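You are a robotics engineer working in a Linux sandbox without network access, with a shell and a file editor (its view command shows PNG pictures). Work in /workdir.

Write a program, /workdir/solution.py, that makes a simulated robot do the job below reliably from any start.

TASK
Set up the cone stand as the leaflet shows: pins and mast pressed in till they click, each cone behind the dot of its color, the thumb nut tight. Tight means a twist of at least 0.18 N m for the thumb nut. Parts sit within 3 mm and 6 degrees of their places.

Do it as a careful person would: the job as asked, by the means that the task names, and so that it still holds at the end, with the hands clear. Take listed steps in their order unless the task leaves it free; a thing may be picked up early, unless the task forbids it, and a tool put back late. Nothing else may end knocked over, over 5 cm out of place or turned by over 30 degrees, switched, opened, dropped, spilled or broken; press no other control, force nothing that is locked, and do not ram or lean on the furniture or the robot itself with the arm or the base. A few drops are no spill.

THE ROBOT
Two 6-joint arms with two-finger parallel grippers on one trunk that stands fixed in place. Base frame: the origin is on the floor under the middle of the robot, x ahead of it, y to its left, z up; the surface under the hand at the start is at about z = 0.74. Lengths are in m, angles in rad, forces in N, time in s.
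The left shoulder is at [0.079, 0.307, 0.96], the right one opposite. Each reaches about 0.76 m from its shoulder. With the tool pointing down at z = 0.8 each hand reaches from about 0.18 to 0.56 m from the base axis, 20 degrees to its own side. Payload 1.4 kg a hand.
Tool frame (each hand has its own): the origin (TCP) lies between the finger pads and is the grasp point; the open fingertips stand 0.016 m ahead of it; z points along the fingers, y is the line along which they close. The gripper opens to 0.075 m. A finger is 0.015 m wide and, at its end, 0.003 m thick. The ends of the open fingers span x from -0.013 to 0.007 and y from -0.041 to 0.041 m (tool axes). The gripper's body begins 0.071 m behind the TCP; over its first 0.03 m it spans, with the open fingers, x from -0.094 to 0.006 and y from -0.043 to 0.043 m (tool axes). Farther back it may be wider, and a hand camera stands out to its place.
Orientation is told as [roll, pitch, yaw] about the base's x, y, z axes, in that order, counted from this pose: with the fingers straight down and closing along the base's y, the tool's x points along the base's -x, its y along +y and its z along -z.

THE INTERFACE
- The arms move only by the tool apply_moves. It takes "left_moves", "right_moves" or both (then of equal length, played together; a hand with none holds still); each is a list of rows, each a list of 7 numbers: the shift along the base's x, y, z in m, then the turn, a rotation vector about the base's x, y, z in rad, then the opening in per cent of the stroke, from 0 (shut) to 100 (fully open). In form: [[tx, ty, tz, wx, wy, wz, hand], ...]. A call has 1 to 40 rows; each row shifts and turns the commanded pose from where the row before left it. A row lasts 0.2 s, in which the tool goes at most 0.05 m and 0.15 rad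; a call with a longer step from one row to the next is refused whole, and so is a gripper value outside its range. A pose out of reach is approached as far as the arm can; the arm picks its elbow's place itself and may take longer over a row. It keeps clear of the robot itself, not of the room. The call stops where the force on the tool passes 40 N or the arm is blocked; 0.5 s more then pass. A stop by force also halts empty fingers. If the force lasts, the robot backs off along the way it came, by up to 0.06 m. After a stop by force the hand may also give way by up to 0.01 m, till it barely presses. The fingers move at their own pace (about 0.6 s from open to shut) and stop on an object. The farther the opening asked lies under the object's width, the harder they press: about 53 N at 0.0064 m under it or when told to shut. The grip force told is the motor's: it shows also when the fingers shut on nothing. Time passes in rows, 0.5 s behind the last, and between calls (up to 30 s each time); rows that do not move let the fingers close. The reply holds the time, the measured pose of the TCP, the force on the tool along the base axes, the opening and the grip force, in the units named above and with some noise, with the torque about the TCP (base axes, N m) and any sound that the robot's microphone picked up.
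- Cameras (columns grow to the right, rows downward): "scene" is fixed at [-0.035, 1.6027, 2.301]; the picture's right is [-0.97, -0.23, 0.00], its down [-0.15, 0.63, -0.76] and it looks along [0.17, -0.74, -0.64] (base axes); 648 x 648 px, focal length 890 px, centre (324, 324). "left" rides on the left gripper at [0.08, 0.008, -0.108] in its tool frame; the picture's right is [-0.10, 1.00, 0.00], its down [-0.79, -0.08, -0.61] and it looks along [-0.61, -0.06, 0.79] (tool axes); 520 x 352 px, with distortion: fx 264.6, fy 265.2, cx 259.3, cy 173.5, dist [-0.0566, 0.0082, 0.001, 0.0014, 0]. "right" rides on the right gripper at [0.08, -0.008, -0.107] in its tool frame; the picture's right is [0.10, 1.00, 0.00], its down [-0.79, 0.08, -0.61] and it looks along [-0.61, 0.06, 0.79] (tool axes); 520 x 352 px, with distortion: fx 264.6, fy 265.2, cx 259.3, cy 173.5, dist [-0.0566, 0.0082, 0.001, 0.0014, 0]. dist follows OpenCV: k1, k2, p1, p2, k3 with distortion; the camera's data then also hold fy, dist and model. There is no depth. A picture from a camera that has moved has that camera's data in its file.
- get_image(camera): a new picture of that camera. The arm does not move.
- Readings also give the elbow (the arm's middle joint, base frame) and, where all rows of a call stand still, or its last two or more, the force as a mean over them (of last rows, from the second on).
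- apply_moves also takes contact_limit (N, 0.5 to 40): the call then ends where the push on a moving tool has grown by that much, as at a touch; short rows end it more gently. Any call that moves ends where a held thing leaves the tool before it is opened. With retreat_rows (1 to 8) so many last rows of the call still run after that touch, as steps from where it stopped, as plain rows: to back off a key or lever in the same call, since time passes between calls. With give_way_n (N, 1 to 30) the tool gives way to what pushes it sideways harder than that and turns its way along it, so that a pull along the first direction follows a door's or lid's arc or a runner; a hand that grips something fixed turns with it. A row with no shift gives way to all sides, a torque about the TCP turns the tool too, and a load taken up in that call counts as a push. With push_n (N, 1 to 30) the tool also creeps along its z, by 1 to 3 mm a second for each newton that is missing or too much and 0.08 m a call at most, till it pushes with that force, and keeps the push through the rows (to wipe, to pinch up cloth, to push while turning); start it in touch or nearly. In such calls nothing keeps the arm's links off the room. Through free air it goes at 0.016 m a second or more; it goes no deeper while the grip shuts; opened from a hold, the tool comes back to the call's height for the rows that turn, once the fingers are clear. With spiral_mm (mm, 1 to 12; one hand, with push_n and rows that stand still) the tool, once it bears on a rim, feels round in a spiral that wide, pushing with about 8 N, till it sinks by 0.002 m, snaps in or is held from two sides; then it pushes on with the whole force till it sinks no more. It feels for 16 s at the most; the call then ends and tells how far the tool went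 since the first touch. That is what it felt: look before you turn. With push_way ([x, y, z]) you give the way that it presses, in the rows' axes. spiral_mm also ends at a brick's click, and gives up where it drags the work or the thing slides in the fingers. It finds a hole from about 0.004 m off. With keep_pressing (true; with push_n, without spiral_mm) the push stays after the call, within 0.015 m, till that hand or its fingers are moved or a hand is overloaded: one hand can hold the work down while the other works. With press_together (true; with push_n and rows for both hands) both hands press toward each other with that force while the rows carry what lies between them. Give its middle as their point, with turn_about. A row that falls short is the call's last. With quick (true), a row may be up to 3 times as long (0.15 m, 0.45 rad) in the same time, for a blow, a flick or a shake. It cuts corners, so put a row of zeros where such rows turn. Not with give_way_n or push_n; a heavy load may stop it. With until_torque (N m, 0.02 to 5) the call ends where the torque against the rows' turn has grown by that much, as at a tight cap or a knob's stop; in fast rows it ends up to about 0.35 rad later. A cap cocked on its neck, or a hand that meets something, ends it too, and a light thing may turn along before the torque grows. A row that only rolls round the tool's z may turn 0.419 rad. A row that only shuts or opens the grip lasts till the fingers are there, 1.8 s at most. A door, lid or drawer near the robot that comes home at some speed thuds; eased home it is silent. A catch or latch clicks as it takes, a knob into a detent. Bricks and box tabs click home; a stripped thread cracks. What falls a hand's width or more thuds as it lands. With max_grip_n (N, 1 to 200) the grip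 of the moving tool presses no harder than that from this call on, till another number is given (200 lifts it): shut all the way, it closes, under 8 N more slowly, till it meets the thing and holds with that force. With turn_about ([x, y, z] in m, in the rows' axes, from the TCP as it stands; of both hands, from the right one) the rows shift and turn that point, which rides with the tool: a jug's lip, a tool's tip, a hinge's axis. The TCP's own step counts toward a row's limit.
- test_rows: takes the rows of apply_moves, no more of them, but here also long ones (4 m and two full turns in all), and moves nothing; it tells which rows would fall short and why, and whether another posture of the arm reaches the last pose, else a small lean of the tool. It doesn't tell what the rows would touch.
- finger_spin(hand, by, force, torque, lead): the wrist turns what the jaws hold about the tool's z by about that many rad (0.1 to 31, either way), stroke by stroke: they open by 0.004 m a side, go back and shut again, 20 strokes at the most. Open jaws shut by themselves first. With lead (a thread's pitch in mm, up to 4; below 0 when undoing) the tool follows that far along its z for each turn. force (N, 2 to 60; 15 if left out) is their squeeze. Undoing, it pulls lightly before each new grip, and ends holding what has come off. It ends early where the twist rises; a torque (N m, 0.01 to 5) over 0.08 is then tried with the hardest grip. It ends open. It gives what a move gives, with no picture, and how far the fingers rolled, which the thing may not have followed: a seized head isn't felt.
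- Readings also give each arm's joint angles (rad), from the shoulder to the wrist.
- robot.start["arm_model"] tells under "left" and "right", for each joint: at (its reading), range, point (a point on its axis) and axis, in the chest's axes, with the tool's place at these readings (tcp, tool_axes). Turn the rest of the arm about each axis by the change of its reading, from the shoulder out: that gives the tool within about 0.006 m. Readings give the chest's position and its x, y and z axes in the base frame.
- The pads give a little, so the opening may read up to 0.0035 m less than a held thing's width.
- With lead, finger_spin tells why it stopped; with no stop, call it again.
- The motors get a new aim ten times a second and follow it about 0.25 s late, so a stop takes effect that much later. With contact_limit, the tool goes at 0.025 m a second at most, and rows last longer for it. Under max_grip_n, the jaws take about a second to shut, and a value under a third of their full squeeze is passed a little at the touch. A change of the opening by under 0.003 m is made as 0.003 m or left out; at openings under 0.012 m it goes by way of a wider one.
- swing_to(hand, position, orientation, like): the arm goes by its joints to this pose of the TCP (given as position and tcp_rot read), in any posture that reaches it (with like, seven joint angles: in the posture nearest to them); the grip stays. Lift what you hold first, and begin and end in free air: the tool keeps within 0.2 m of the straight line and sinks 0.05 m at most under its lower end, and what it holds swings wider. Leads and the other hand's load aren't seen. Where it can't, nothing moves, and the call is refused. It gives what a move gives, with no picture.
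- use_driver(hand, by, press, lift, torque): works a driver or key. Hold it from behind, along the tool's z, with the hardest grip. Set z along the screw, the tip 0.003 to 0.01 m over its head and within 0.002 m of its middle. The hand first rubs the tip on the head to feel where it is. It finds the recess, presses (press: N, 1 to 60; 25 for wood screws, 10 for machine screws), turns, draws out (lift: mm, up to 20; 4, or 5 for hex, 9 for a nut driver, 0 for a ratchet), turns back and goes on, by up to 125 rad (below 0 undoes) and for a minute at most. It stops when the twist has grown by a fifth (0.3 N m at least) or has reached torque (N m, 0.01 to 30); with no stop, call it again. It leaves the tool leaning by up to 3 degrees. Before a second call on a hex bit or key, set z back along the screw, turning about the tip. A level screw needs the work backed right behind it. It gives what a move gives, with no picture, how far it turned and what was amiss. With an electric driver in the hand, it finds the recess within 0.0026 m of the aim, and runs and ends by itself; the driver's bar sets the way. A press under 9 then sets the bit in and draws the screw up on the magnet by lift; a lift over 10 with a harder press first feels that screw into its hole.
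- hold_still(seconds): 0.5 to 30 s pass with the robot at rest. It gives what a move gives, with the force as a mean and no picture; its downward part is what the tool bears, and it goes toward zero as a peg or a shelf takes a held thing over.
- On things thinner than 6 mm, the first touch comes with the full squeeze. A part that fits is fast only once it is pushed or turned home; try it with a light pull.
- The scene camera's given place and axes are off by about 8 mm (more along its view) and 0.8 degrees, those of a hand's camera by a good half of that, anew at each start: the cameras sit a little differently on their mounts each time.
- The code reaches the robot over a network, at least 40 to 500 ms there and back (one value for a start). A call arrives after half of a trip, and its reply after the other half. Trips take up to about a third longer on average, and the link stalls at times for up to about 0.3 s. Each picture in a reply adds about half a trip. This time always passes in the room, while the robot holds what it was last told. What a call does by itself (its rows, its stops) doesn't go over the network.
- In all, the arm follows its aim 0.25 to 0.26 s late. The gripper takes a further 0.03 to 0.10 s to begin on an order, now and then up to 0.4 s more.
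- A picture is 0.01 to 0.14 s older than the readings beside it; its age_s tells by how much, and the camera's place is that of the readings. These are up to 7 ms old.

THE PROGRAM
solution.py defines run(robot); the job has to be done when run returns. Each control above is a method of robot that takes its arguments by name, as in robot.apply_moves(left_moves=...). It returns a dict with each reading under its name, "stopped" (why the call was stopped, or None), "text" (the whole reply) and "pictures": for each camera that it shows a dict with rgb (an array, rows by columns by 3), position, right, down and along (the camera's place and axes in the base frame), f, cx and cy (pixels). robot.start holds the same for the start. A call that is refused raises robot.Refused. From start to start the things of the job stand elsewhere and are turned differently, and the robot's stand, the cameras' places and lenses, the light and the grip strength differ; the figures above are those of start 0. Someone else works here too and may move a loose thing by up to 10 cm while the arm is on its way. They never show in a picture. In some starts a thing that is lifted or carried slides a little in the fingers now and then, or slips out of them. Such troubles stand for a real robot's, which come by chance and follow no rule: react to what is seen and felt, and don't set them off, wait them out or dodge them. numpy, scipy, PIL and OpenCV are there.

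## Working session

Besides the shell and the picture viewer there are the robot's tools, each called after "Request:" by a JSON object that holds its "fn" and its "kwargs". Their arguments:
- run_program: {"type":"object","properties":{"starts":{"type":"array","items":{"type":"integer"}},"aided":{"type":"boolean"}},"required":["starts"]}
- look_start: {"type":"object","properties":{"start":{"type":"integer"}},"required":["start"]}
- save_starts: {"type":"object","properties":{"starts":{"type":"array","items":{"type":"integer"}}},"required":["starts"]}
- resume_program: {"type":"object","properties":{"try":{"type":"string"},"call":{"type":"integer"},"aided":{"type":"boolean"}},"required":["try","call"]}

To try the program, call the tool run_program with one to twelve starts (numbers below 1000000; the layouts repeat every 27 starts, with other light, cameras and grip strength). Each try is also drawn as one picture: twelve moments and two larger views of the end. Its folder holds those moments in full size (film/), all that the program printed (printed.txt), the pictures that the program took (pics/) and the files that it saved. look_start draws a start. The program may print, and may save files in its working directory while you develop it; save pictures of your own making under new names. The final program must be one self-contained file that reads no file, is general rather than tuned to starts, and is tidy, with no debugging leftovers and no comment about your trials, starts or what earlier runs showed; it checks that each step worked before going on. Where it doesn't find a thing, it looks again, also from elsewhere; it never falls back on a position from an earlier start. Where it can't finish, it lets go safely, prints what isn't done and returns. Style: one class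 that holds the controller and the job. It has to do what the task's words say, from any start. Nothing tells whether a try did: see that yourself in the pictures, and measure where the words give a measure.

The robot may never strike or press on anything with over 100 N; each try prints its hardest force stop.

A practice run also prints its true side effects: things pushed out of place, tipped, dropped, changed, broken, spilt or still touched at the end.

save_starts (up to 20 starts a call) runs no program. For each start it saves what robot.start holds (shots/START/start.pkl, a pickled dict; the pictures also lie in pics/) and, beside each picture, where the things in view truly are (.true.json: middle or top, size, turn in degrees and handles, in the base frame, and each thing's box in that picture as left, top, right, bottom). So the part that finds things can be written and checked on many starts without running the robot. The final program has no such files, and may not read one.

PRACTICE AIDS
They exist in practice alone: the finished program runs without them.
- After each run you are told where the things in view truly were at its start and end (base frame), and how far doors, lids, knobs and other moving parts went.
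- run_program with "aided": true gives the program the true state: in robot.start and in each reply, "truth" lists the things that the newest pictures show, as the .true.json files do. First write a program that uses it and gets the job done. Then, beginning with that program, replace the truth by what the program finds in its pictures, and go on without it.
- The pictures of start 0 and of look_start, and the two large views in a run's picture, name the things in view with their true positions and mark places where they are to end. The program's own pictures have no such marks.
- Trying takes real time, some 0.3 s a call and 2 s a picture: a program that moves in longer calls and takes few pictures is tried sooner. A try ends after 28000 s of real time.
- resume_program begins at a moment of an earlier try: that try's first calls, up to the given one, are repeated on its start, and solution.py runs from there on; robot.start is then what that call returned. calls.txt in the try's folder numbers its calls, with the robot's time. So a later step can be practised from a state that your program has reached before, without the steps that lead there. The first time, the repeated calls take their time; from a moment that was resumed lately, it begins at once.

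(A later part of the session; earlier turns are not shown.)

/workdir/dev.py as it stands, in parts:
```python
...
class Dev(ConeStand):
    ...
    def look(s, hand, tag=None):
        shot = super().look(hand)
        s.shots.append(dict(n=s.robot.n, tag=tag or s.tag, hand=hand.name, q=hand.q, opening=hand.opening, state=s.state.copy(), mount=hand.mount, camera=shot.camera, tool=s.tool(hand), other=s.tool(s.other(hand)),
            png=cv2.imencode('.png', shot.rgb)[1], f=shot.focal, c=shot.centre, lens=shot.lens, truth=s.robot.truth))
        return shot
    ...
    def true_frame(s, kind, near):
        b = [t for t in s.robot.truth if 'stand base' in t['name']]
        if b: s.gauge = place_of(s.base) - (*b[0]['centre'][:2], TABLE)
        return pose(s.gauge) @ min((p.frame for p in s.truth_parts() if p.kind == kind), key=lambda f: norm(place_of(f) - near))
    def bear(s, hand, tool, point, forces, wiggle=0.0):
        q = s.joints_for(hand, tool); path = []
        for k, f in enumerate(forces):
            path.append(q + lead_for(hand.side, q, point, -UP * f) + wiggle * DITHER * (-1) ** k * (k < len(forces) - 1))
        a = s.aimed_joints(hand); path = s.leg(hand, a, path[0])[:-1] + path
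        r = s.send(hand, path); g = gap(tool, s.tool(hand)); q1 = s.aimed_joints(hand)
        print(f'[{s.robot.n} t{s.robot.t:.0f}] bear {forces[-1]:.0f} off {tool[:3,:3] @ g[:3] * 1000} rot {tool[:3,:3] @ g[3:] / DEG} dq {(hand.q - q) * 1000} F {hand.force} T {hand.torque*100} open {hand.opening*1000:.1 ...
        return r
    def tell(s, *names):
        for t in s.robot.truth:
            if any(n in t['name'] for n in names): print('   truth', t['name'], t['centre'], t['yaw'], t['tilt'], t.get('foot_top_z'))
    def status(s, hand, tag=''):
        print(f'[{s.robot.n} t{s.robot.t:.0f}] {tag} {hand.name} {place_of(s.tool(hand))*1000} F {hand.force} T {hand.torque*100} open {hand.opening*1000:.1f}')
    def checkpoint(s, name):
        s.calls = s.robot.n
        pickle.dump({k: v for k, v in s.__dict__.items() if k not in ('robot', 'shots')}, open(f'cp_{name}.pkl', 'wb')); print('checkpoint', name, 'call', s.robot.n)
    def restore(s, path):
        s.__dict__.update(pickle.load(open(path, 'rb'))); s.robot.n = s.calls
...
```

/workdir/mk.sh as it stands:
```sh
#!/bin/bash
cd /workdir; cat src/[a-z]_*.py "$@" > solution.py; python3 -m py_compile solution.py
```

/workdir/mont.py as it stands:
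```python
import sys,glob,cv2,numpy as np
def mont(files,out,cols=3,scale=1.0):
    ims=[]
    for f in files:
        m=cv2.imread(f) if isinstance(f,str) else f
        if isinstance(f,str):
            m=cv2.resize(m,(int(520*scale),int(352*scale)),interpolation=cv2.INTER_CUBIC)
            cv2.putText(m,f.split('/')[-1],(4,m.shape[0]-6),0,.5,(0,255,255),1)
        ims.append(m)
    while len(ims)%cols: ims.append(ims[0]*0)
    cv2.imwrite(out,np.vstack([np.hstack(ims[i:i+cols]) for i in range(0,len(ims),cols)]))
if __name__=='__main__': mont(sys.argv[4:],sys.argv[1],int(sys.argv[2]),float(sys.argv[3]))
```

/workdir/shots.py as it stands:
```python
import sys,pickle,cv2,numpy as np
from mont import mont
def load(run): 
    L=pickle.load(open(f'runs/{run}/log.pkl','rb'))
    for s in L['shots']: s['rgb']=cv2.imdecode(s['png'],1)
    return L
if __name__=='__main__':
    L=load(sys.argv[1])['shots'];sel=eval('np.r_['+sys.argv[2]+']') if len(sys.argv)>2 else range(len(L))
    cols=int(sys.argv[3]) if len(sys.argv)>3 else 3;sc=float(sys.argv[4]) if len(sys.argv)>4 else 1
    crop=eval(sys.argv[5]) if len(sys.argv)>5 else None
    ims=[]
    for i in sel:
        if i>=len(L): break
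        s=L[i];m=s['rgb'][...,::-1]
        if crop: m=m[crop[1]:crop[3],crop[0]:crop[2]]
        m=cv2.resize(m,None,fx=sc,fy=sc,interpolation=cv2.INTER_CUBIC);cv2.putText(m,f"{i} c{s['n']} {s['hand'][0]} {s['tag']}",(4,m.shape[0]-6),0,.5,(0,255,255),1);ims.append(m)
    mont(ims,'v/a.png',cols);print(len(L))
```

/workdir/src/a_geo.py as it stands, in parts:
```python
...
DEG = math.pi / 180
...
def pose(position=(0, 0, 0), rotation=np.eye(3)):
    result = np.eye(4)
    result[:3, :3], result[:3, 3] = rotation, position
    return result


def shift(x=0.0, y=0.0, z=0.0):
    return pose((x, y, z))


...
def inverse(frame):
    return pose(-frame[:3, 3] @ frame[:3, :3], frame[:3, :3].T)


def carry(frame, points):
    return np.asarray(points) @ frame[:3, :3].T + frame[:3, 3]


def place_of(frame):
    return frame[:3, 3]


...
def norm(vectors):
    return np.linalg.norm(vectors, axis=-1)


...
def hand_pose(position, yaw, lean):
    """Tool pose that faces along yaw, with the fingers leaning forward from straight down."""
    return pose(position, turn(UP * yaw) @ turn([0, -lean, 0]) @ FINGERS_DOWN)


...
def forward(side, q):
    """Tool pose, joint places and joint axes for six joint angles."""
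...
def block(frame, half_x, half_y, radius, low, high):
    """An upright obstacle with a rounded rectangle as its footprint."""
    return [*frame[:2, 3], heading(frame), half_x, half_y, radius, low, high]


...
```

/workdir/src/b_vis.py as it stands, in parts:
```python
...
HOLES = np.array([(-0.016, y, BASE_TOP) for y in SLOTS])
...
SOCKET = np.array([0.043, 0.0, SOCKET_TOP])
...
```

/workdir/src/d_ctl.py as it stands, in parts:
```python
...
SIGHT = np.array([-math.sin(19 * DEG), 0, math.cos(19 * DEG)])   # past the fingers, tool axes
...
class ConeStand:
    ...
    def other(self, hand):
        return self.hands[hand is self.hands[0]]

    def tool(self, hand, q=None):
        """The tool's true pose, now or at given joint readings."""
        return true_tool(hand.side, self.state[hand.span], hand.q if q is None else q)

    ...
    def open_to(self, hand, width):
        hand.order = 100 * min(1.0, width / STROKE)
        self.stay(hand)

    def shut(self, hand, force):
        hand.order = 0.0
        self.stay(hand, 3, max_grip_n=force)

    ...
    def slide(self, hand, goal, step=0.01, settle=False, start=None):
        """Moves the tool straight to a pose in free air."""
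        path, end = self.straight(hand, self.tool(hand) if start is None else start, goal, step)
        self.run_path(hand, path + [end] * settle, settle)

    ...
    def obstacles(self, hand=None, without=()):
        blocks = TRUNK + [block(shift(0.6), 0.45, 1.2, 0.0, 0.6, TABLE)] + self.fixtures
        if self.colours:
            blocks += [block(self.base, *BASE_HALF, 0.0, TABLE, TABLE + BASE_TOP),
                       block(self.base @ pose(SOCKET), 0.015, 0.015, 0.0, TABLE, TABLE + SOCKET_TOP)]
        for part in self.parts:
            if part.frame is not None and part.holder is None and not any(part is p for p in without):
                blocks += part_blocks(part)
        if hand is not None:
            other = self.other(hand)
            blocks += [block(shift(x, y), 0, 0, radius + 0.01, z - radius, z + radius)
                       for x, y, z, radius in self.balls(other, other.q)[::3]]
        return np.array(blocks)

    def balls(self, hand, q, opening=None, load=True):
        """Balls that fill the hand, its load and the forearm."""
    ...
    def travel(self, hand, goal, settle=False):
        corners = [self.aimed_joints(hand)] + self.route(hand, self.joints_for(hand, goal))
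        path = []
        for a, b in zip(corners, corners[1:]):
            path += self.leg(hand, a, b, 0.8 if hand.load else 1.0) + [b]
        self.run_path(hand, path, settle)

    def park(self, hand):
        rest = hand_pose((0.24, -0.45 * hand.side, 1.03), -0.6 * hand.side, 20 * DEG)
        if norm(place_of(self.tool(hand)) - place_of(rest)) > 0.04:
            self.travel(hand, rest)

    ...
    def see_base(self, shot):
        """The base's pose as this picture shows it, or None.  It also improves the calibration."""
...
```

```bash
cd /workdir; head -16 runs/007_start4/printed.txt; python3 shots.py 007_start4 1:13 6 2.0 "(200,30,320,230)"
```

```text
[31 t61] shut left [383.9 296.2 812.9] F [-1.6  0.1 -0.5] T [-4.  1.  2.] open 11.0
[35 t72] near left [385.1  95.1 824.3] F [-2.1  1.6 -0.7] T [3. 1. 5.] open 10.9
  foot off [-0.9  0.5  0. ]
[37 t75] bear 3 off [-1.8  0.3  0.1] rot [0.4 0.3 0. ] dq [ 3.6 -0.4 -2.4 11.4  4.6  2. ] F [-0.9  0.8  1.9] T [0. 2. 1.] open 10.9
[39 t77] bear 3 off [-0.4  0.3  0.6] rot [0.3 0.1 0.1] dq [ 1.6 -0.3 -3.9  8.8  4.6  2. ] F [ 2.4 -1.4  3.1] T [6. 7. 4.] open 10.9
  foot off [ 0.1  0.5 -3. ]
[41 t79] bear 6 off [-0.6  0.6 -0.4] rot [0.3 0.1 0. ] dq [ 0.6  1.1 -1.   4.5  2.6  0. ] F [ 0.5 -1.9  2.7] T [ 8. -3.  4.] open 10.9
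[42 t81] bear 10 off [-2.3 -0.2 -1.2] rot [ 0.5  0.3 -0.2] dq [5.6 2.1 0.4 6.1 4.6 0. ] F [-2.6  2.1  7.6] T [-10.   2.  -1.] open 10.9
[43 t82] bear 14 off [-2.5  1.4 -3. ] rot [ 0.5  0.6 -0. ] dq [1.6 6.3 1.5 5.7 2.6 0. ] F [ 1.2 -0.1  9.8] T [-6. -8.  1.] open 10.9
[44 t84] bear 18 off [-2.5  1.8 -1.4] rot [0.6 0.6 0. ] dq [ 0.6  2.2 -0.8 13.2  2.6  0. ] F [ 2.  -1.5 15.5] T [-8. -9.  2.] open 10.9
   [45 t85] heard: snap
[45 t85] bear 22 off [-5.1  2.2 -5.6] rot [ 0.9  1.1 -0.2] dq [ 3.6 11.   4.2  9.3  2.6 -1. ] F [ 1.6 -0.5 17.6] T [-28. -27.  -4.] open 10.9
[46 t87] bear 26 off [-7.   3.9 -4. ] rot [ 1.2  1.7 -0.1] dq [ 1.6  6.5 -0.4 30.4  0.6 -1. ] F [-0.3  0.  24.5] T [-22. -26.  -3.] open 10.9
[47 t88] bear 30 off [-7.9  4.5 -1.5] rot [ 1.4  2.  -0.1] dq [ 1.6  0.7 -5.5 47.3  0.6 -1. ] F [-0.8 -1.  30.5] T [-24. -35.   5.] open 10.9
  foot off [ -0.9   0.5 -12. ]
[49 t91] bear 0 off [-0.9  0.5  7.6] rot [0.3 0.1 0.2] dq [  1.6 -19.1 -10.4  34.    4.6   4. ] F [-2.5  1.3  5.6] T [-2.  4.  0.] open 10.9
13
```

View /workdir/v/a.png

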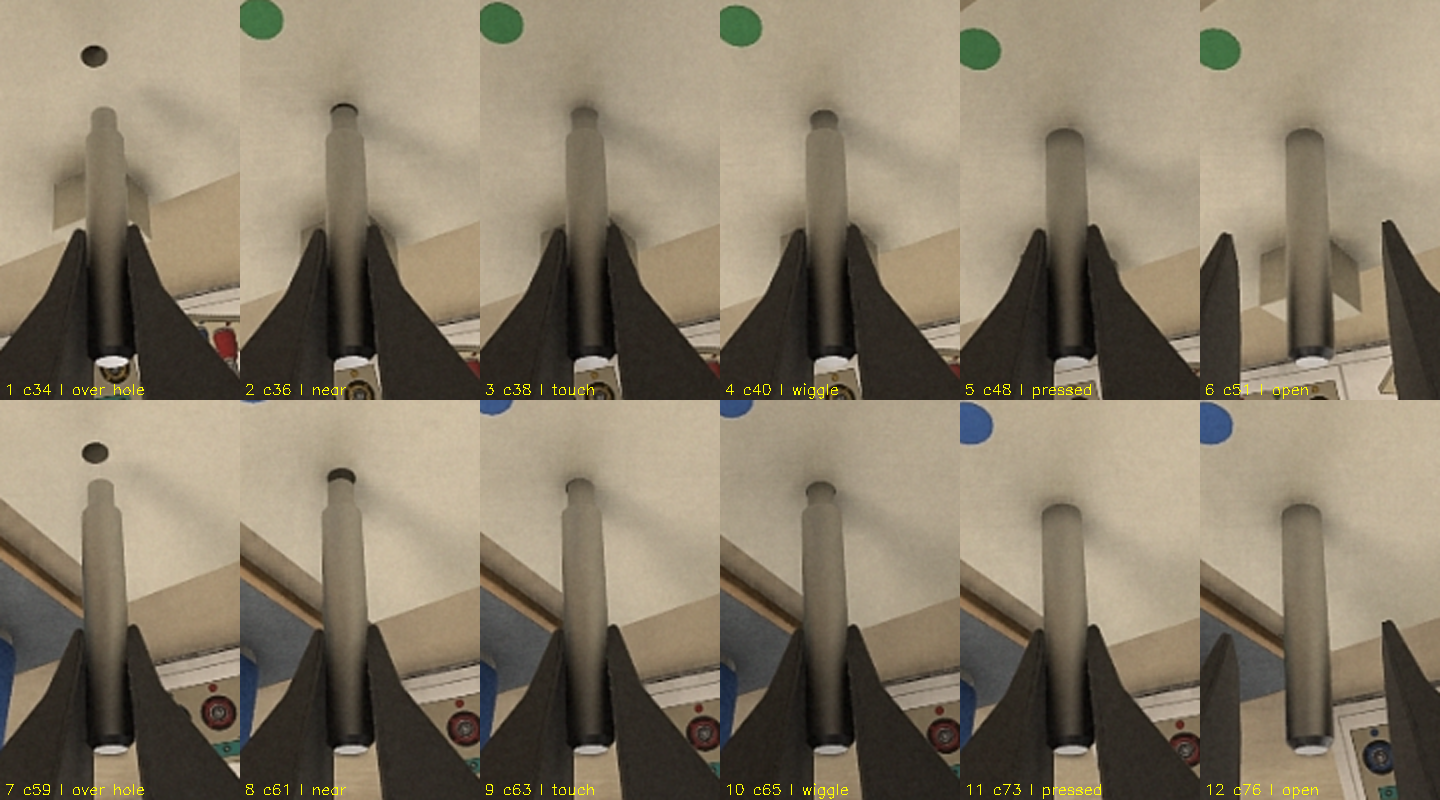

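```bash
cd /workdir
python3 - <<'EOF'
s=open('/workdir/dev.py').read()
s=s.replace("    def tell(s",'''    def xpick(s, hand, part, local, yaw, lean, width, force, lift=0.04):
        grip = hand_pose(carry(part.frame, local), yaw * DEG, lean * DEG)
        s.open_to(hand, width)
        s.travel(hand, shift(z=0.05) @ grip); s.look(hand, 'over ' + part.kind)
        s.slide(hand, grip, settle=True); s.look(hand, 'at'); s.shut(hand, force); s.status(hand, 'shut')
        s.slide(hand, shift(z=lift) @ grip, 0.008); s.look(hand, 'lifted')
        part.holder, hand.load, part.grip = hand, part, inverse(grip) @ part.frame
    def xhover(s, hand, part, frame, high=0.02, low=0.003):
        goal = frame @ inverse(part.grip)
        s.travel(hand, shift(z=high) @ goal, True); s.see_base(s.look(hand, 'hover'))
        f = s.true_frame(part.kind, place_of(frame)); part.grip = inverse(s.tool(hand)) @ pose(place_of(f), (s.tool(hand) @ part.grip)[:3, :3])
        goal = frame @ inverse(part.grip)
        s.slide(hand, shift(z=low) @ goal, settle=True); s.status(hand, 'near'); s.look(hand, 'near'); s.off(part, frame)
        return goal
    def off(s, part, frame): print('  off', (place_of(s.true_frame(part.kind, place_of(frame))) - place_of(frame)) * 1000, [(t['yaw'], t['tilt']) for t in s.robot.truth if norm(np.array(t['centre'][:2]) - frame[:2, 3]) < 0.012 and part.kind in t['name'].split()[-1]])
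    def xrelease(s, hand, part, frame, width, up=0.05):
        s.open_to(hand, width); s.look(hand, 'open'); s.off(part, frame); part.frame = s.true_frame(part.kind, place_of(frame)); part.holder = hand.load = None
        s.slide(hand, shift(z=up) @ s.tool(hand))
    def xview(s, hand, target, yaw, lean, d, tag):
        s.travel(hand, hand_pose(target, yaw * DEG, lean * DEG) @ pose(-place_of(hand.mount) - d * SIGHT)); return s.look(hand, tag)
    def tell(s''',1)
open('/workdir/dev.py','w').write(s)
EOF
cat > x3.py <<'EOF'
def experiment(s):
    s.restore('/workdir/runs/007_start4/cp_pins.pkl')
    L, R = s.hands
    s.park(L)
    get = lambda kind, y: min((p for p in s.parts if p.kind == kind), key=lambda p: abs(p.frame[1, 3] - y))
    h = get('holder', 0.011)
    s.xpick(R, h, (0, 0, 0.022), 35, 10, 0.06, 30, 0.06)
    top = pose(carry(s.base, HOLES[3] + (0, 0, 0.070)), h.frame[:3, :3])
    goal = s.xhover(R, h, top); p = place_of(top)
    s.bear(R, shift(z=-0.006) @ goal, p, [1] * 5, 1.0); s.look(R, 'wiggle'); s.off(h, top)
    s.slide(R, shift(z=-0.068) @ goal, 0.008, start=shift(z=-0.006) @ goal); s.status(R, 'down'); s.look(R, 'down'); s.off(h, top)
    s.bear(R, shift(z=-0.070) @ goal, p, [1, 3, 3])
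    s.xrelease(R, h, top, 0.055, 0.08)
    c = get('cone', -0.166)
    s.xpick(R, c, (0, 0, 0.066), 25, 15, 0.07, 20, 0.06)
    top = pose(place_of(top), c.frame[:3, :3])
    goal = s.xhover(R, c, top)
    s.slide(R, shift(z=-0.06) @ goal, 0.006); s.status(R, 'down'); s.look(R, 'down'); s.off(c, top)
    s.bear(R, shift(z=-0.066) @ goal, p, [1, 2, 2]); s.off(c, top)
    s.bear(R, shift(z=-0.070) @ goal, p, [2, 4, 4]); s.look(R, 'down'); s.off(c, top)
    s.xrelease(R, c, top, 0.065, 0.06)
    s.checkpoint('cone')
    m = get('mast', 0)
    s.park(R)
    s.xpick(L, m, (0, 0, 0.145), 0, 30, 0.04, 60, 0.04)
    top = s.base @ pose(SOCKET)
    goal = s.xhover(L, m, top); p = place_of(top)
    s.xview(R, p, 60, 40, 0.2, 'side')
    s.bear(L, goal, p, [0, 1, 2, 3, 3]); s.look(L, 'touch')
    s.bear(L, shift(z=-0.004) @ goal, p, [3] * 7, 1.0); s.look(L, 'wiggle'); s.look(R, 'wiggle'); s.off(m, top)
    depth = (place_of(goal) - place_of(s.tool(L)))[2]
    if depth < 0.003:
        s.bear(L, shift(z=-0.004) @ goal, p, [3] * 11, 2.0); s.look(L, 'wiggle2'); s.off(m, top)
    f0 = 3
    for f in (5, 6, 8, 10, 14, 18, 22, 26, 30):
        depth = (place_of(goal) - place_of(s.tool(L)))[2]
        if depth < 0.003: break
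        r = s.bear(L, shift(z=-depth - 0.003) @ goal, p, np.linspace(f0, f, 3)); f0 = f
        if 'heard' in r['text'] or r['stopped']: break
    s.look(L, 'pressed'); s.off(m, top)
    depth = (place_of(goal) - place_of(s.tool(L)))[2] - f0 * 0.0003
    s.bear(L, shift(z=-depth) @ goal, p, np.linspace(f0, 0, 7))
    s.xrelease(L, m, top, 0.04, 0.06)
    s.look(R, 'done')
    s.checkpoint('mast')
EOF
./mk.sh dev.py x3.py
```

```text
(no output)
```

Request:
{"fn": "resume_program", "kwargs": {"try": "007_start4", "call": 51, "aided": true}}

```text
start 4: the program ran to its end; ended at 181 s after 46 calls; force stops 0; side effects: none; picture: runs/008_start4/film.png
truly, at the start (base frame, m): cone stand base middle [0.404, 0.06, 0.762], turned -88.0 degrees; cone holder middle [0.225, 0.417, 0.762], turned 111.0 degrees; yellow thread cone middle [0.485, -0.32, 0.791], turned -89.0 degrees; cone holder middle [0.263, 0.011, 0.755], turned -118.0 degrees; green thread cone middle [0.394, -0.166, 0.791], turned 23.0 degrees; cone holder middle [0.21, 0.331, 0.759], turned -92.0 degrees; red thread cone middle [0.385, -0.312, 0.791], turned -89.0 degrees; cone holder middle [0.289, 0.602, 0.755], turned -48.0 degrees; blue thread cone middle [0.476, -0.186, 0.791], turned 6.0 degrees; thread guide bar middle [0.293, -0.321, 0.756], turned 98.0 degrees; spool pin middle [0.386, 0.475, 0.793], turned -90.0 degrees; spool pin middle [0.386, 0.415, 0.793], turned -90.0 degrees; spool pin middle [0.386, 0.355, 0.793], turned -90.0 degrees; spool pin middle [0.386, 0.295, 0.793], turned -90.0 degrees; square mast middle [0.466, 0.415, 0.843], turned -90.0 degrees; thumb nut middle [0.461, 0.315, 0.755], turned -90.0 degrees
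truly, at the end (base frame, m): cone stand base middle [0.427, 0.136, 0.762], turned -95.0 degrees; cone holder middle [0.221, 0.439, 0.76], turned 150.0 degrees; yellow thread cone middle [0.485, -0.32, 0.791], turned -89.0 degrees; cone holder middle [0.39, -0.053, 0.755], turned -120.0 degrees; green thread cone middle [0.389, -0.054, 0.786], turned 23.0 degrees; cone holder middle [0.212, 0.348, 0.759], turned -60.0 degrees; red thread cone middle [0.385, -0.312, 0.791], turned -89.0 degrees; cone holder middle [0.289, 0.602, 0.755], turned -48.0 degrees; blue thread cone middle [0.476, -0.186, 0.791], turned 6.0 degrees; thread guide bar middle [0.293, -0.321, 0.756], turned 98.0 degrees; spool pin middle [0.393, 0.517, 0.793], turned -77.0 degrees; spool pin middle [0.394, 0.457, 0.793], turned -85.0 degrees; spool pin middle [0.394, 0.397, 0.793], turned -84.0 degrees; spool pin middle [0.415, 0.175, 0.791], turned -95.0 degrees; square mast middle [0.474, 0.462, 0.843], turned -90.0 degrees; thumb nut middle [0.468, 0.347, 0.755], turned -90.0 degrees
1  0.8] F [-5.8 -3.8 -0.9] T [ 1. -9. -2.] open 40.2
  off [-1.4 -0.3 -8. ] [(-118.0, 0)]
[93 t129] down right [392.6 -50.5 785.1] F [0.6 0.9 2.7] T [-5.  9. -2.] open 40.2
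  off [  0.6   0.7 -65. ] [(-118.0, 1)]
[95 t131] bear 3 off [-2.5 -0.4  1.1] rot [-0.   0.1 -0. ] dq [ 2.4 -8.6 10.9 -1.2 -0.1  2.8] F [-0.7  0.1  2.1] T [-2.  1. -1.] open 40.2
  off [ -2.4  -5.3 -91. ] [(-121.0, 0)]
[104 t148] shut right [ 393.9 -166.7  815.9] F [-0.4  0.4  0.6] T [ 1. -5. -2.] open 44.8
[109 t160] near right [394.2 -50.1 901. ] F [ 0.4  0.5 -1.2] T [1. 1. 7.] open 44.8
  off [-0.7 -0.5  1. ] [(22.0, 1)]
[111 t164] down right [395.6 -48.8 841. ] F [0.  0.5 0.3] T [-8.  8. -3.] open 44.8
  off [  1.3   1.5 -59. ] [(22.0, 0)]
[113 t166] bear 2 off [0.4 1.1 4.9] rot [ 0.1 -0.1 -0.2] dq [  1.3  -5.7 -11.8  15.5   0.2   4.5] F [1.7 1.8 3.5] T [-15.  12.  -5.] open 44.8
  off [  1.3   1.5 -61. ] [(22.0, 0)]
[114 t167] bear 4 off [-0.8 -0.6  2. ] rot [-0.2 -0.  -0.2] dq [ 1.3 -4.9 -0.8  7.8  4.2  4.5] F [-1.  -0.7  1.9] T [-4. -2. -2.] open 44.8
  off [ -0.7  -0.5 -67. ] [(22.0, 5)]
  off [ -3.7  -6.5 -88. ] [(23.0, 0)]
checkpoint cone call 118
Traceback (most recent call last):
  File "solution.py", line 982, in run
    try: experiment(s)
         ~~~~~~~~~~^^^
  File "solution.py", line 1009, in experiment
    s.xpick(L, m, (0, 0, 0.145), 0, 30, 0.04, 60, 0.04)
    ~~~~~~~^^^^^^^^^^^^^^^^^^^^^^^^^^^^^^^^^^^^^^^^^^^^
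  File "solution.py", line 952, in xpick
    s.slide(hand, grip, settle=True); s.look(hand, 'at'); s.shut(hand, force); s.status(hand, 'shut')
    ~~~~~~~^^^^^^^^^^^^^^^^^^^^^^^^^
  File "solution.py", line 700, in slide
    self.run_path(hand, path + [end] * settle, settle)
    ~~~~~~~~~~~~~^^^^^^^^^^^^^^^^^^^^^^^^^^^^^^^^^^^^^
  File "solution.py", line 680, in run_path
    reply = self.send(hand, path + (self.dither(path[-1]) if settle else []))
  File "solution.py", line 639, in send
    reply = self.apply(hand, rows, aim, **options)
  File "solution.py", line 646, in apply
    reply = dict(self.robot.apply_moves(**{hand.name + '_moves': rows}, **options))
                 ~~~~~~~~~~~~~~~~~~~~~~^^^^^^^^^^^^^^^^^^^^^^^^^^^^^^^^^^^^^^^^^^^
  File "solution.py", line 908, in call
    r = getattr(s.r, name)(**k)
Refused: row 1 steps farther than a row can; nothing moved
```

```bash
cd /workdir; head -3 runs/007_start4/calls.txt; tail -3 runs/007_start4/calls.txt
```

```text
1 2.6 s apply_moves
2 4.4 s apply_moves
3 4.8 s get_image
75 140.7 s apply_moves
76 141.0 s get_image
77 143.2 s apply_moves
```

Request:
{"fn": "resume_program", "kwargs": {"try": "007_start4", "call": 77, "aided": true}}

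```text
start 4: the program ran to its end; ended at 252 s after 54 calls; force stops 0; side effects: cs mast is still touched; picture: runs/009_start4/film.png
truly, at the start (base frame, m): cone stand base middle [0.404, 0.06, 0.762], turned -88.0 degrees; cone holder middle [0.225, 0.417, 0.762], turned 111.0 degrees; yellow thread cone middle [0.485, -0.32, 0.791], turned -89.0 degrees; cone holder middle [0.263, 0.011, 0.755], turned -118.0 degrees; green thread cone middle [0.394, -0.166, 0.791], turned 23.0 degrees; cone holder middle [0.21, 0.331, 0.759], turned -92.0 degrees; red thread cone middle [0.385, -0.312, 0.791], turned -89.0 degrees; cone holder middle [0.289, 0.602, 0.755], turned -48.0 degrees; blue thread cone middle [0.476, -0.186, 0.791], turned 6.0 degrees; thread guide bar middle [0.293, -0.321, 0.756], turned 98.0 degrees; spool pin middle [0.386, 0.475, 0.793], turned -90.0 degrees; spool pin middle [0.386, 0.415, 0.793], turned -90.0 degrees; spool pin middle [0.386, 0.355, 0.793], turned -90.0 degrees; spool pin middle [0.386, 0.295, 0.793], turned -90.0 degrees; square mast middle [0.466, 0.415, 0.843], turned -90.0 degrees; thumb nut middle [0.461, 0.315, 0.755], turned -90.0 degrees
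truly, at the end (base frame, m): cone stand base middle [0.404, 0.06, 0.762], turned -88.0 degrees; cone holder middle [0.225, 0.417, 0.762], turned 111.0 degrees; yellow thread cone middle [0.485, -0.32, 0.791], turned -89.0 degrees; cone holder middle [0.392, -0.048, 0.776], turned -116.0 degrees; green thread cone middle [0.391, -0.048, 0.807], turned 22.0 degrees; cone holder middle [0.21, 0.331, 0.759], turned -92.0 degrees; red thread cone middle [0.385, -0.312, 0.791], turned -89.0 degrees; cone holder middle [0.289, 0.602, 0.755], turned -48.0 degrees; blue thread cone middle [0.448, -0.249, 0.791], turned 7.0 degrees; thread guide bar middle [0.293, -0.321, 0.756], turned 98.0 degrees; spool pin middle [0.386, 0.475, 0.793], turned -90.0 degrees; spool pin middle [0.386, 0.415, 0.793], turned -90.0 degrees; spool pin middle [0.386, 0.096, 0.79], turned -91.0 degrees; square mast middle [0.446, 0.062, 0.881], turned -88.0 degrees; thumb nut middle [0.461, 0.315, 0.755], turned -90.0 degrees; leaflet middle [0.695, 0.054, 0.873], turned -97.0 degrees
1.7  10.2 761.8] F [0.8 0.5 0.4] T [-3.  3.  2.] open 40.3
[89 t175] near right [392.8 -50.3 853.8] F [1.7 0.4 0.2] T [ 4. -4.  0.] open 40.3
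  off [2.3 1.7 3. ] [(-118.0, 1)]
[91 t177] bear 1 off [-0.8 -0.5  0.4] rot [ 0.1 -0.   0.1] dq [-0.4 -5.   6.9 -3.2 -1.4 -1.1] F [-0.6 -1.2 -0.9] T [-1.  2. -2.] open 40.3
  off [-0.7 -0.3 -5. ] [(-118.0, 1)]
[93 t180] down right [390.7 -51.8 785.1] F [0.  0.7 2.3] T [-1.  7.  0.] open 40.3
  off [ -0.7  -0.3 -65. ] [(-118.0, 0)]
[95 t182] bear 3 off [-1.6 -0.6  0.9] rot [ 0.1  0.2 -0. ] dq [-0.4 -5.9  6.8  0.8 -3.4  0.9] F [-0.1  0.2  1.8] T [-7.  5. -4.] open 40.3
  off [ -0.7   0.7 -70. ] [(-118.0, 0)]
[104 t199] shut right [ 392.4 -167.3  814.3] F [1.1 2.2 0.1] T [-3.  4.  2.] open 45.1
[109 t211] near right [390.  -52.1 899.2] F [-2.8 -3.2 -2.2] T [ 4. -5.  1.] open 45.1
  off [-2.9 -0.4  1. ] [(22.0, 0)]
[111 t215] down right [392.4 -51.1 840.9] F [-0.5 -0.1  1. ] T [-2.  9.  0.] open 45.1
  off [  0.1   0.6 -57. ] [(22.0, 0)]
[113 t217] bear 2 off [-1.1 -0.9  1.8] rot [ 0.1  0.1 -0.1] dq [-0.8 -7.4  4.4  3.7 -1.3  1.3] F [-1.9 -0.5  0.7] T [ 1.  5. -3.] open 45.1
  off [ -1.9  -1.4 -65. ] [(22.0, 0)]
[114 t218] bear 4 off [-0.6 -0.1  2.6] rot [ 0.3 -0.  -0.1] dq [-0.8 -8.9  3.5  2.  -3.3  1.3] F [0.9 0.9 3.7] T [-11.  15.  -2.] open 45.1
  off [ -0.9  -0.4 -67. ] [(22.0, 0)]
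  off [ -0.9   0.6 -67. ] [(22.0, 0)]
checkpoint cone call 118
[125 t238] shut left [466.4 414.6 893.4] F [2.  0.8 0.6] T [-5.  7.  0.] open 11.2
[130 t252] near left [449.   61.1 933.5] F [ 2.3 -2.9  0.9] T [ 7.  5. -1.] open 11.2
  off [-1.   0.6  1. ] [(-88.0, 1)]
Traceback (most recent call last):
  File "solution.py", line 982, in run
    try: experiment(s)
         ~~~~~~~~~~^^^
  File "solution.py", line 1012, in experiment
    s.xview(R, p, 60, 40, 0.2, 'side')
    ~~~~~~~^^^^^^^^^^^^^^^^^^^^^^^^^^^
  File "solution.py", line 967, in xview
    s.travel(hand, hand_pose(target, yaw * DEG, lean * DEG) @ pose(-place_of(hand.mount) - d * SIGHT)); return s.look(hand, tag)
    ~~~~~~~~^^^^^^^^^^^^^^^^^^^^^^^^^^^^^^^^^^^^^^^^^^^^^^^^^^^^^^^^^^^^^^^^^^^^^^^^^^^^^^^^^^^^^^^^^^
  File "solution.py", line 768, in travel
    corners = [self.aimed_joints(hand)] + self.route(hand, self.joints_for(hand, goal))
                                          ~~~~~~~~~~^^^^^^^^^^^^^^^^^^^^^^^^^^^^^^^^^^^
  File "solution.py", line 765, in route
    raise RuntimeError(f'no clear path for the {hand.name} arm')
RuntimeError: no clear path for the right arm
```

```bash
cd /workdir; head -3 runs/009_start4/printed.txt; python3 shots.py 009_start4 0:21 4 0.75
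```

```text
[84 t162] shut right [261.7  10.2 761.8] F [0.8 0.5 0.4] T [-3.  3.  2.] open 40.3
[89 t175] near right [392.8 -50.3 853.8] F [1.7 0.4 0.2] T [ 4. -4.  0.] open 40.3
  off [2.3 1.7 3. ] [(-118.0, 1)]
21
```

View /workdir/v/a.png

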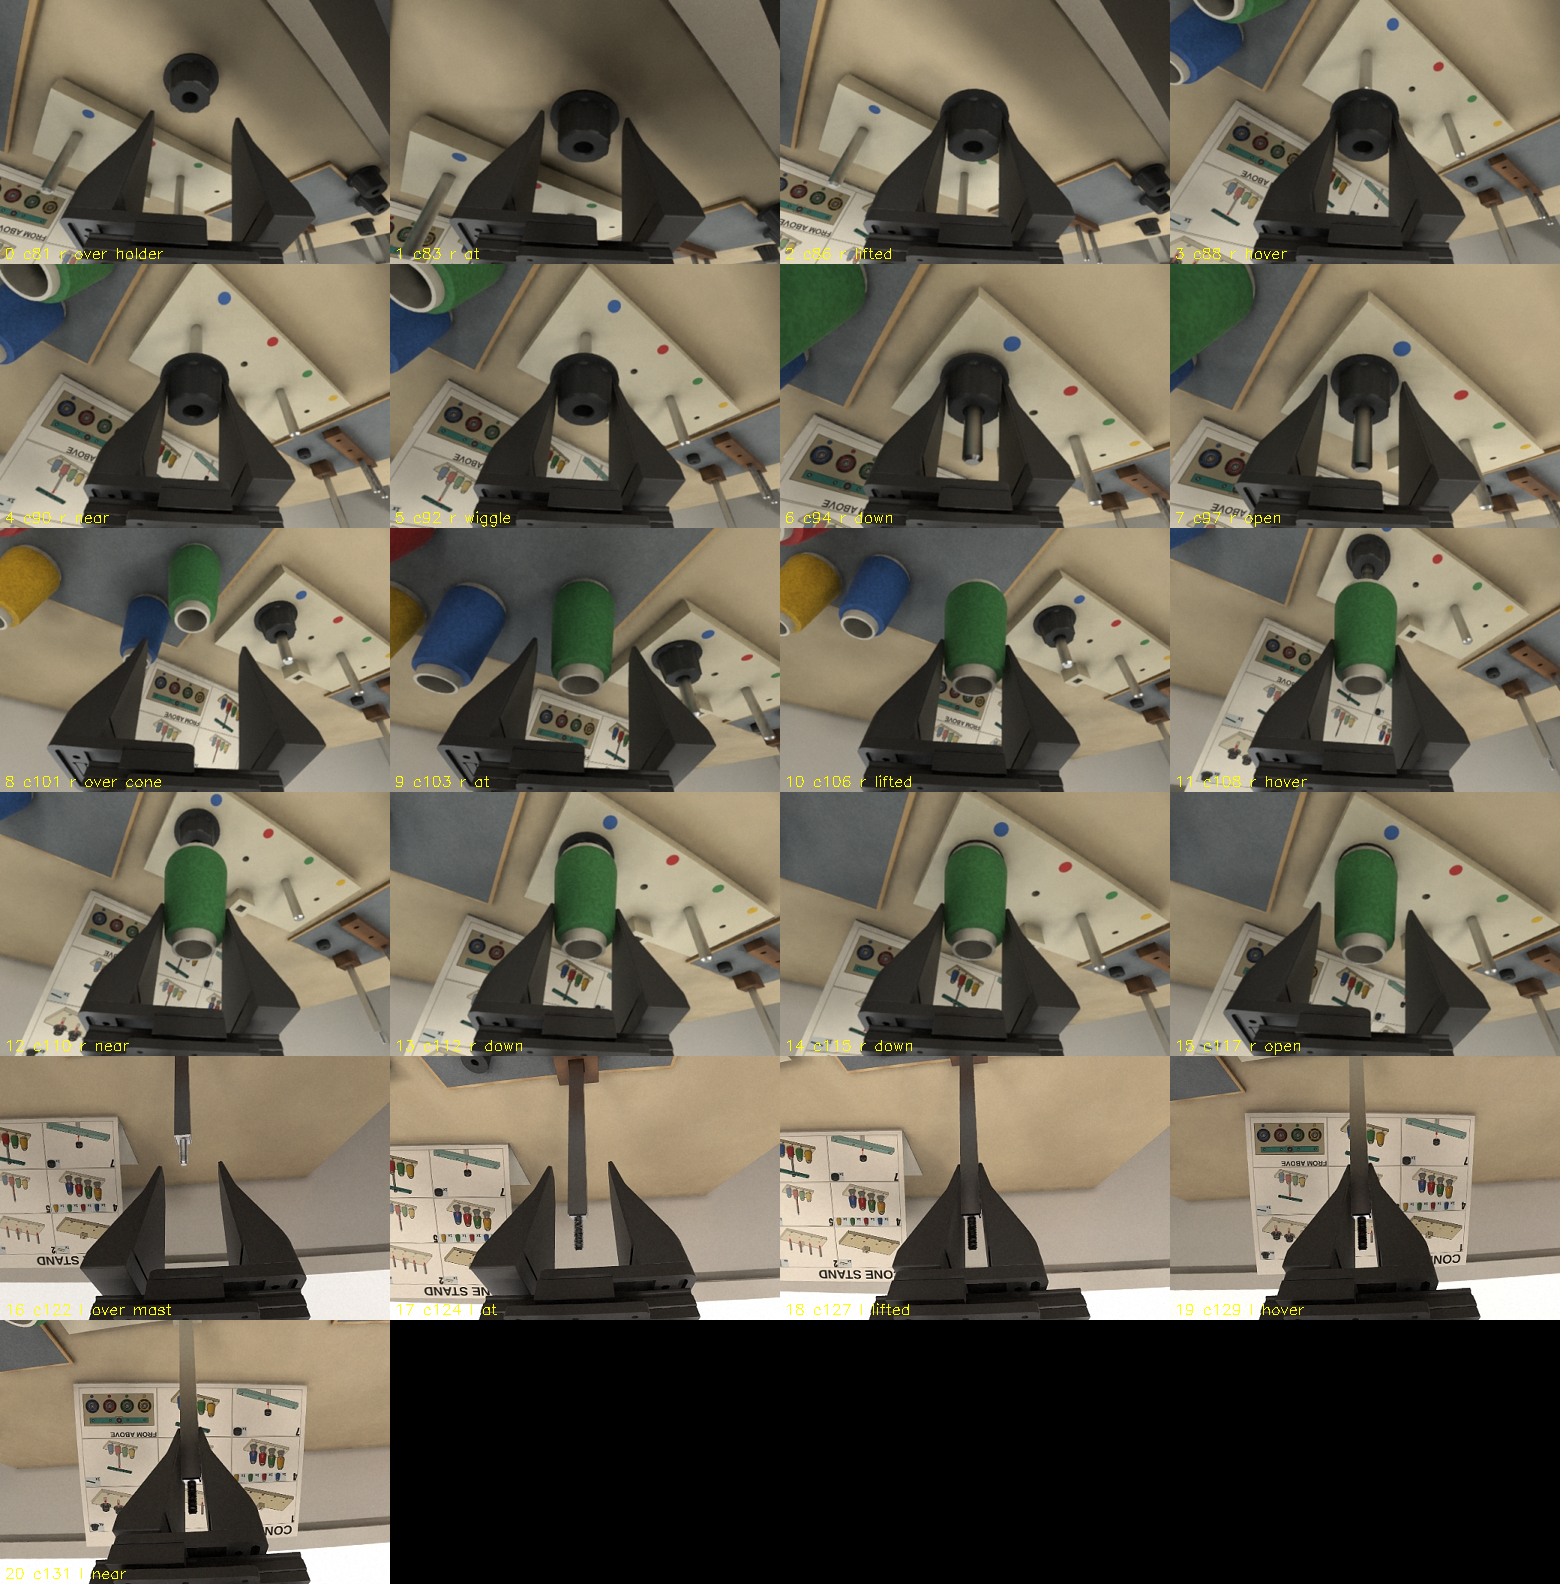

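```bash
cd /workdir
cat > x4.py <<'EOF'
def experiment(s):
    s.restore('/workdir/runs/009_start4/cp_cone.pkl')
    L, R = s.hands
    get = lambda kind, y: min((p for p in s.parts if p.kind == kind), key=lambda p: abs(p.frame[1, 3] - y))
    get('cone', -0.186).frame = shift(0.448, -0.249, 0.748)
    m = get('mast', 0)
    s.park(R)
    s.xpick(L, m, (0, 0, 0.140), 0, 18, 0.04, 60, 0.04)
    top = s.base @ pose(SOCKET)
    goal = s.xhover(L, m, top); p = place_of(top)
    s.travel(R, hand_pose(p + (-0.01, -0.13, 0.12), 70 * DEG, 15 * DEG)); s.look(R, 'side')
    s.bear(L, goal, p, [0, 1, 2, 3, 3]); s.look(L, 'touch')
    s.bear(L, shift(z=-0.004) @ goal, p, [3] * 7, 1.0); s.look(L, 'wiggle'); s.look(R, 'wiggle'); s.off(m, top)
    depth = (place_of(goal) - place_of(s.tool(L)))[2]
    if depth < 0.003:
        s.bear(L, shift(z=-0.004) @ goal, p, [3] * 11, 2.0); s.look(L, 'wiggle2'); s.off(m, top)
    f0 = 3
    for f in (4, 5, 6, 8, 10, 14, 18, 22, 26, 30):
        depth = (place_of(goal) - place_of(s.tool(L)))[2]
        if depth < 0.003: break
        r = s.bear(L, shift(z=-depth - 0.003) @ goal, p, np.linspace(f0, f, 3)); f0 = f
        if 'heard' in r['text'] or r['stopped']: break
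    s.look(L, 'pressed'); s.off(m, top)
    depth = (place_of(goal) - place_of(s.tool(L)))[2] - f0 * 0.0003
    s.bear(L, shift(z=-depth) @ goal, p, np.linspace(f0, 0, 7))
    s.xrelease(L, m, top, 0.04, 0.07)
    s.look(R, 'done')
    s.checkpoint('mast')
    s.park(L)
    b = get('bar', 0)
    s.xpick(R, b, (0, 0, 0.012), 98, 5, 0.045, 40, 0.05)
    s.travel(R, hand_pose((0.30, -0.05, 1.03), 60 * DEG, 60 * DEG)); s.look(R, 'up')
    s.travel(L, hand_pose((0.36, 0.12, 0.99), -100 * DEG, 70 * DEG)); s.look(L, 'under')
    s.checkpoint('bar')
EOF
./mk.sh dev.py x4.py
```

```text
(no output)
```

Request:
{"fn": "resume_program", "kwargs": {"try": "009_start4", "call": 118, "aided": true}}

```text
start 4: the program ran to its end; ended at 256 s after 14 calls; force stops 0; side effects: cs mast is still touched; picture: runs/010_start4/film.png
truly, at the start (base frame, m): cone stand base middle [0.404, 0.06, 0.762], turned -88.0 degrees; cone holder middle [0.225, 0.417, 0.762], turned 111.0 degrees; yellow thread cone middle [0.485, -0.32, 0.791], turned -89.0 degrees; cone holder middle [0.263, 0.011, 0.755], turned -118.0 degrees; green thread cone middle [0.394, -0.166, 0.791], turned 23.0 degrees; cone holder middle [0.21, 0.331, 0.759], turned -92.0 degrees; red thread cone middle [0.385, -0.312, 0.791], turned -89.0 degrees; cone holder middle [0.289, 0.602, 0.755], turned -48.0 degrees; blue thread cone middle [0.476, -0.186, 0.791], turned 6.0 degrees; thread guide bar middle [0.293, -0.321, 0.756], turned 98.0 degrees; spool pin middle [0.386, 0.475, 0.793], turned -90.0 degrees; spool pin middle [0.386, 0.415, 0.793], turned -90.0 degrees; spool pin middle [0.386, 0.355, 0.793], turned -90.0 degrees; spool pin middle [0.386, 0.295, 0.793], turned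 -90.0 degrees; square mast middle [0.466, 0.415, 0.843], turned -90.0 degrees; thumb nut middle [0.461, 0.315, 0.755], turned -90.0 degrees
truly, at the end (base frame, m): cone stand base middle [0.404, 0.06, 0.762], turned -88.0 degrees; cone holder middle [0.225, 0.417, 0.762], turned 111.0 degrees; yellow thread cone middle [0.485, -0.32, 0.791], turned -89.0 degrees; cone holder middle [0.392, -0.048, 0.776], turned -116.0 degrees; green thread cone middle [0.391, -0.048, 0.807], turned 22.0 degrees; cone holder middle [0.21, 0.331, 0.759], turned -92.0 degrees; red thread cone middle [0.385, -0.312, 0.791], turned -89.0 degrees; cone holder middle [0.289, 0.602, 0.755], turned -48.0 degrees; blue thread cone middle [0.448, -0.249, 0.791], turned 7.0 degrees; thread guide bar middle [0.293, -0.321, 0.756], turned 98.0 degrees; spool pin middle [0.386, 0.475, 0.793], turned -90.0 degrees; spool pin middle [0.386, 0.415, 0.793], turned -90.0 degrees; spool pin middle [0.391, -0.049, 0.79], turned -91.0 degrees; spool pin middle [0.386, 0.096, 0.79], turned -91.0 degrees; square mast middle [0.445, 0.061, 0.882], turned -88.0 degrees; thumb nut middle [0.461, 0.315, 0.755], turned -90.0 degrees
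[125 t239] shut left [467.  413.8 888.7] F [-1.1 -0.9 -0.2] T [-2. -1. -3.] open 11.2
[130 t251] near left [448.8  59.5 929.8] F [ 0.3 -0.2  0. ] T [1. 2. 6.] open 11.2
  off [-2.  -0.4  2. ] [(-88.0, 1)]
   [132 t256] right hand out of reach, approached as far as the arm can: row 16 (row 16: the arm would meet the other arm; short by 0.012 m and 0.035 rad)
Traceback (most recent call last):
  File "solution.py", line 982, in run
    try: experiment(s)
         ~~~~~~~~~~^^^
  File "solution.py", line 995, in experiment
    s.travel(R, hand_pose(p + (-0.01, -0.13, 0.12), 70 * DEG, 15 * DEG)); s.look(R, 'side')
    ~~~~~~~~^^^^^^^^^^^^^^^^^^^^^^^^^^^^^^^^^^^^^^^^^^^^^^^^^^^^^^^^^^^^
  File "solution.py", line 772, in travel
    self.run_path(hand, path, settle)
    ~~~~~~~~~~~~~^^^^^^^^^^^^^^^^^^^^
  File "solution.py", line 682, in run_path
    raise RuntimeError(f'the {hand.name} arm was stopped: {reply["stopped"] or "out of reach"}')
RuntimeError: the right arm was stopped: out of reach
```

```bash
cd /workdir; python3 - <<'EOF'
s=open('/workdir/src/d_ctl.py').read()
old=s[s.index("            other = self.other(hand)\n            blocks += [block(shift(x, y)"):s.index("        return np.array(blocks)")]
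new='''            other = self.other(hand)
            flange, places, _ = forward(other.side, other.q)
            limb = [*np.linspace(places[2], places[3], 5), *np.linspace(places[4], carry(flange, (-0.044, 0, -0.08)), 3)]
            balls = np.vstack([self.balls(other, other.q)[::3], np.c_[limb, np.full(8, 0.075)]])
            blocks += [block(shift(x, y), 0, 0, radius + 0.01, z - radius, z + radius) for x, y, z, radius in balls]
'''
s=s.replace(old,new)
open('/workdir/src/d_ctl.py','w').write(s)
s=open('/workdir/x4.py').read()
s=s.replace("(-0.01, -0.13, 0.12), 70 * DEG, 15 * DEG","(-0.01, -0.17, 0.12), 70 * DEG, 22 * DEG")
open('/workdir/x4.py','w').write(s)
EOF
./mk.sh dev.py x4.py
```

```text
(no output)
```

Request:
{"fn": "resume_program", "kwargs": {"try": "009_start4", "call": 118, "aided": true}}

```text
start 4: the program ran to its end; ended at 317 s after 49 calls; force stops 0; side effects: cs bar is still touched; picture: runs/011_start4/film.png
truly, at the start (base frame, m): cone stand base middle [0.404, 0.06, 0.762], turned -88.0 degrees; cone holder middle [0.225, 0.417, 0.762], turned 111.0 degrees; yellow thread cone middle [0.485, -0.32, 0.791], turned -89.0 degrees; cone holder middle [0.263, 0.011, 0.755], turned -118.0 degrees; green thread cone middle [0.394, -0.166, 0.791], turned 23.0 degrees; cone holder middle [0.21, 0.331, 0.759], turned -92.0 degrees; red thread cone middle [0.385, -0.312, 0.791], turned -89.0 degrees; cone holder middle [0.289, 0.602, 0.755], turned -48.0 degrees; blue thread cone middle [0.476, -0.186, 0.791], turned 6.0 degrees; thread guide bar middle [0.293, -0.321, 0.756], turned 98.0 degrees; spool pin middle [0.386, 0.475, 0.793], turned -90.0 degrees; spool pin middle [0.386, 0.415, 0.793], turned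 -90.0 degrees; spool pin middle [0.386, 0.355, 0.793], turned -90.0 degrees; spool pin middle [0.386, 0.295, 0.793], turned -90.0 degrees; square mast middle [0.466, 0.415, 0.843], turned -90.0 degrees; thumb nut middle [0.461, 0.315, 0.755], turned -90.0 degrees
truly, at the end (base frame, m): cone stand base middle [0.404, 0.06, 0.762], turned -88.0 degrees; cone holder middle [0.225, 0.417, 0.762], turned 111.0 degrees; yellow thread cone middle [0.485, -0.32, 0.791], turned -89.0 degrees; cone holder middle [0.392, -0.048, 0.776], turned -116.0 degrees; green thread cone middle [0.391, -0.048, 0.807], turned 22.0 degrees; cone holder middle [0.21, 0.331, 0.759], turned -92.0 degrees; red thread cone middle [0.385, -0.312, 0.791], turned -89.0 degrees; cone holder middle [0.289, 0.602, 0.755], turned -48.0 degrees; blue thread cone middle [0.448, -0.249, 0.791], turned 7.0 degrees; thread guide bar middle [0.298, -0.05, 1.008], turned 60.0 degrees; spool pin middle [0.386, 0.475, 0.793], turned -90.0 degrees; spool pin middle [0.386, 0.415, 0.793], turned -90.0 degrees; spool pin middle [0.386, 0.096, 0.79], turned -91.0 degrees; square mast middle [0.447, 0.062, 0.856], turned -88.0 degrees; thumb nut middle [0.461, 0.315, 0.755], turned -90.0 degrees; cone stand thread parts board middle [0.399, -0.252, 0.744], turned -89.0 degrees
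[125 t239] shut left [466.9 413.8 889. ] F [-3.5 -1.8 -0.2] T [ 1. -6. -3.] open 11.2
[130 t251] near left [449.9  60.4 928.6] F [-1.6  1.  -1.3] T [-3. -2.  3.] open 11.2
  off [ 0.  -0.4  0. ] [(-88.0, 0)]
[134 t258] bear 3 off [ 0.6  1.1 -3.5] rot [0.3 0.1 0.1] dq [-1.4  3.6  7.6 -8.1  3.6 -0.2] F [ 6.6 -6.2  1.3] T [ 5. -3.  0.] open 11.2
[136 t261] bear 3 off [-0.8 -0.2 -6.1] rot [ 0.4  0.2 -0.1] dq [  2.6   6.2  13.4 -12.5   3.6  -0.2] F [ 0.2  0.7 -0.5] T [ 0. -7.  0.] open 11.2
  off [  0.    0.6 -10. ] [(-88.0, 0)]
[139 t263] bear 4 off [-0.5  0.3 -3.8] rot [ 0.2  0.2 -0. ] dq [ 0.6  4.2  7.4 -6.6  1.6 -0.2] F [ 1.9 -0.6  2.1] T [ 7. -2.  1.] open 11.2
[140 t264] bear 5 off [-1.4  0.8 -3.2] rot [0.3 0.4 0.1] dq [ 0.6  3.9  5.4 -0.2  1.6  1.8] F [ 1.8 -1.7  3.5] T [ 1. -2. -1.] open 11.2
[141 t266] bear 6 off [-1.7  0.9  3.2] rot [0.1 0.2 0.2] dq [ 0.6 -5.9 -3.8 13.7  1.6  3.8] F [ 4.1 -2.7  8.6] T [11.  8.  1.] open 11.2
[142 t267] bear 8 off [-2.1  1.3  2.5] rot [0.2 0.2 0.1] dq [ 0.6 -5.8 -1.  12.8  1.6  1.8] F [ 2.2 -1.1  9.6] T [5. 5. 2.] open 11.2
[143 t269] bear 10 off [-2.6  0.5  3. ] rot [ 0.2  0.2 -0. ] dq [ 2.6 -6.1 -2.7 14.8  1.6  1.8] F [ 5.1 -3.1 11.4] T [ 6.  2. -2.] open 11.2
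[144 t270] bear 14 off [-2.4  1.1  2.1] rot [ 0.2  0.4 -0. ] dq [ 0.6 -4.1 -2.7 14.8 -0.4 -0.2] F [-4.3  2.7 11.8] T [ -1. -15.  -2.] open 11.2
[145 t272] bear 18 off [-3.5 -0.1  2.6] rot [ 0.4  0.2 -0.3] dq [ 5.6 -6.5 -0.5 14.   3.6 -0.2] F [-3.3  2.1 18.2] T [-19.  -5.  -4.] open 11.2
[146 t273] bear 22 off [-4.2  1.3  1.6] rot [ 0.4  0.6 -0.3] dq [ 2.6 -6.7  3.3 15.4 -0.4 -2.2] F [ 1.2 -0.6 22. ] T [-3. -4.  2.] open 11.2
[147 t275] bear 26 off [-5.   1.2  2.2] rot [ 0.5  0.8 -0.3] dq [ 3.6 -4.5 -3.1 24.5 -0.4 -2.2] F [ 3.4 -2.8 28.4] T [-6. -1. -1.] open 11.2
   [148 t276] heard: snap
[148 t276] bear 30 off [-5.   1.8 -3.1] rot [ 0.7  1.2 -0.3] dq [ 2.6  4.1  3.3 16.6 -0.4 -2.2] F [ 2.6 -2.5 29.2] T [5. 0. 9.] open 11.2
  off [ -1.    0.6 -24. ] [(-88.0, 0)]
[150 t279] bear 0 off [0.  0.4 0.6] rot [ 0.1 -0.3  0. ] dq [ 0.6 -4.9  6.  -5.1  3.6 -0.2] F [-5.8  4.  -3.9] T [ -1. -42.  -2.] open 11.2
  off [  0.    0.6 -24. ] [(-88.0, 0)]
checkpoint mast call 154
[161 t304] shut right [ 294.  -319.5  764.5] F [-1.  -1.  -0.4] T [-3. -3. -1.] open 21.8
checkpoint bar call 167
```

```bash
cd /workdir; python3 shots.py 011_start4 0:18 4 0.75
```

```text
17
```

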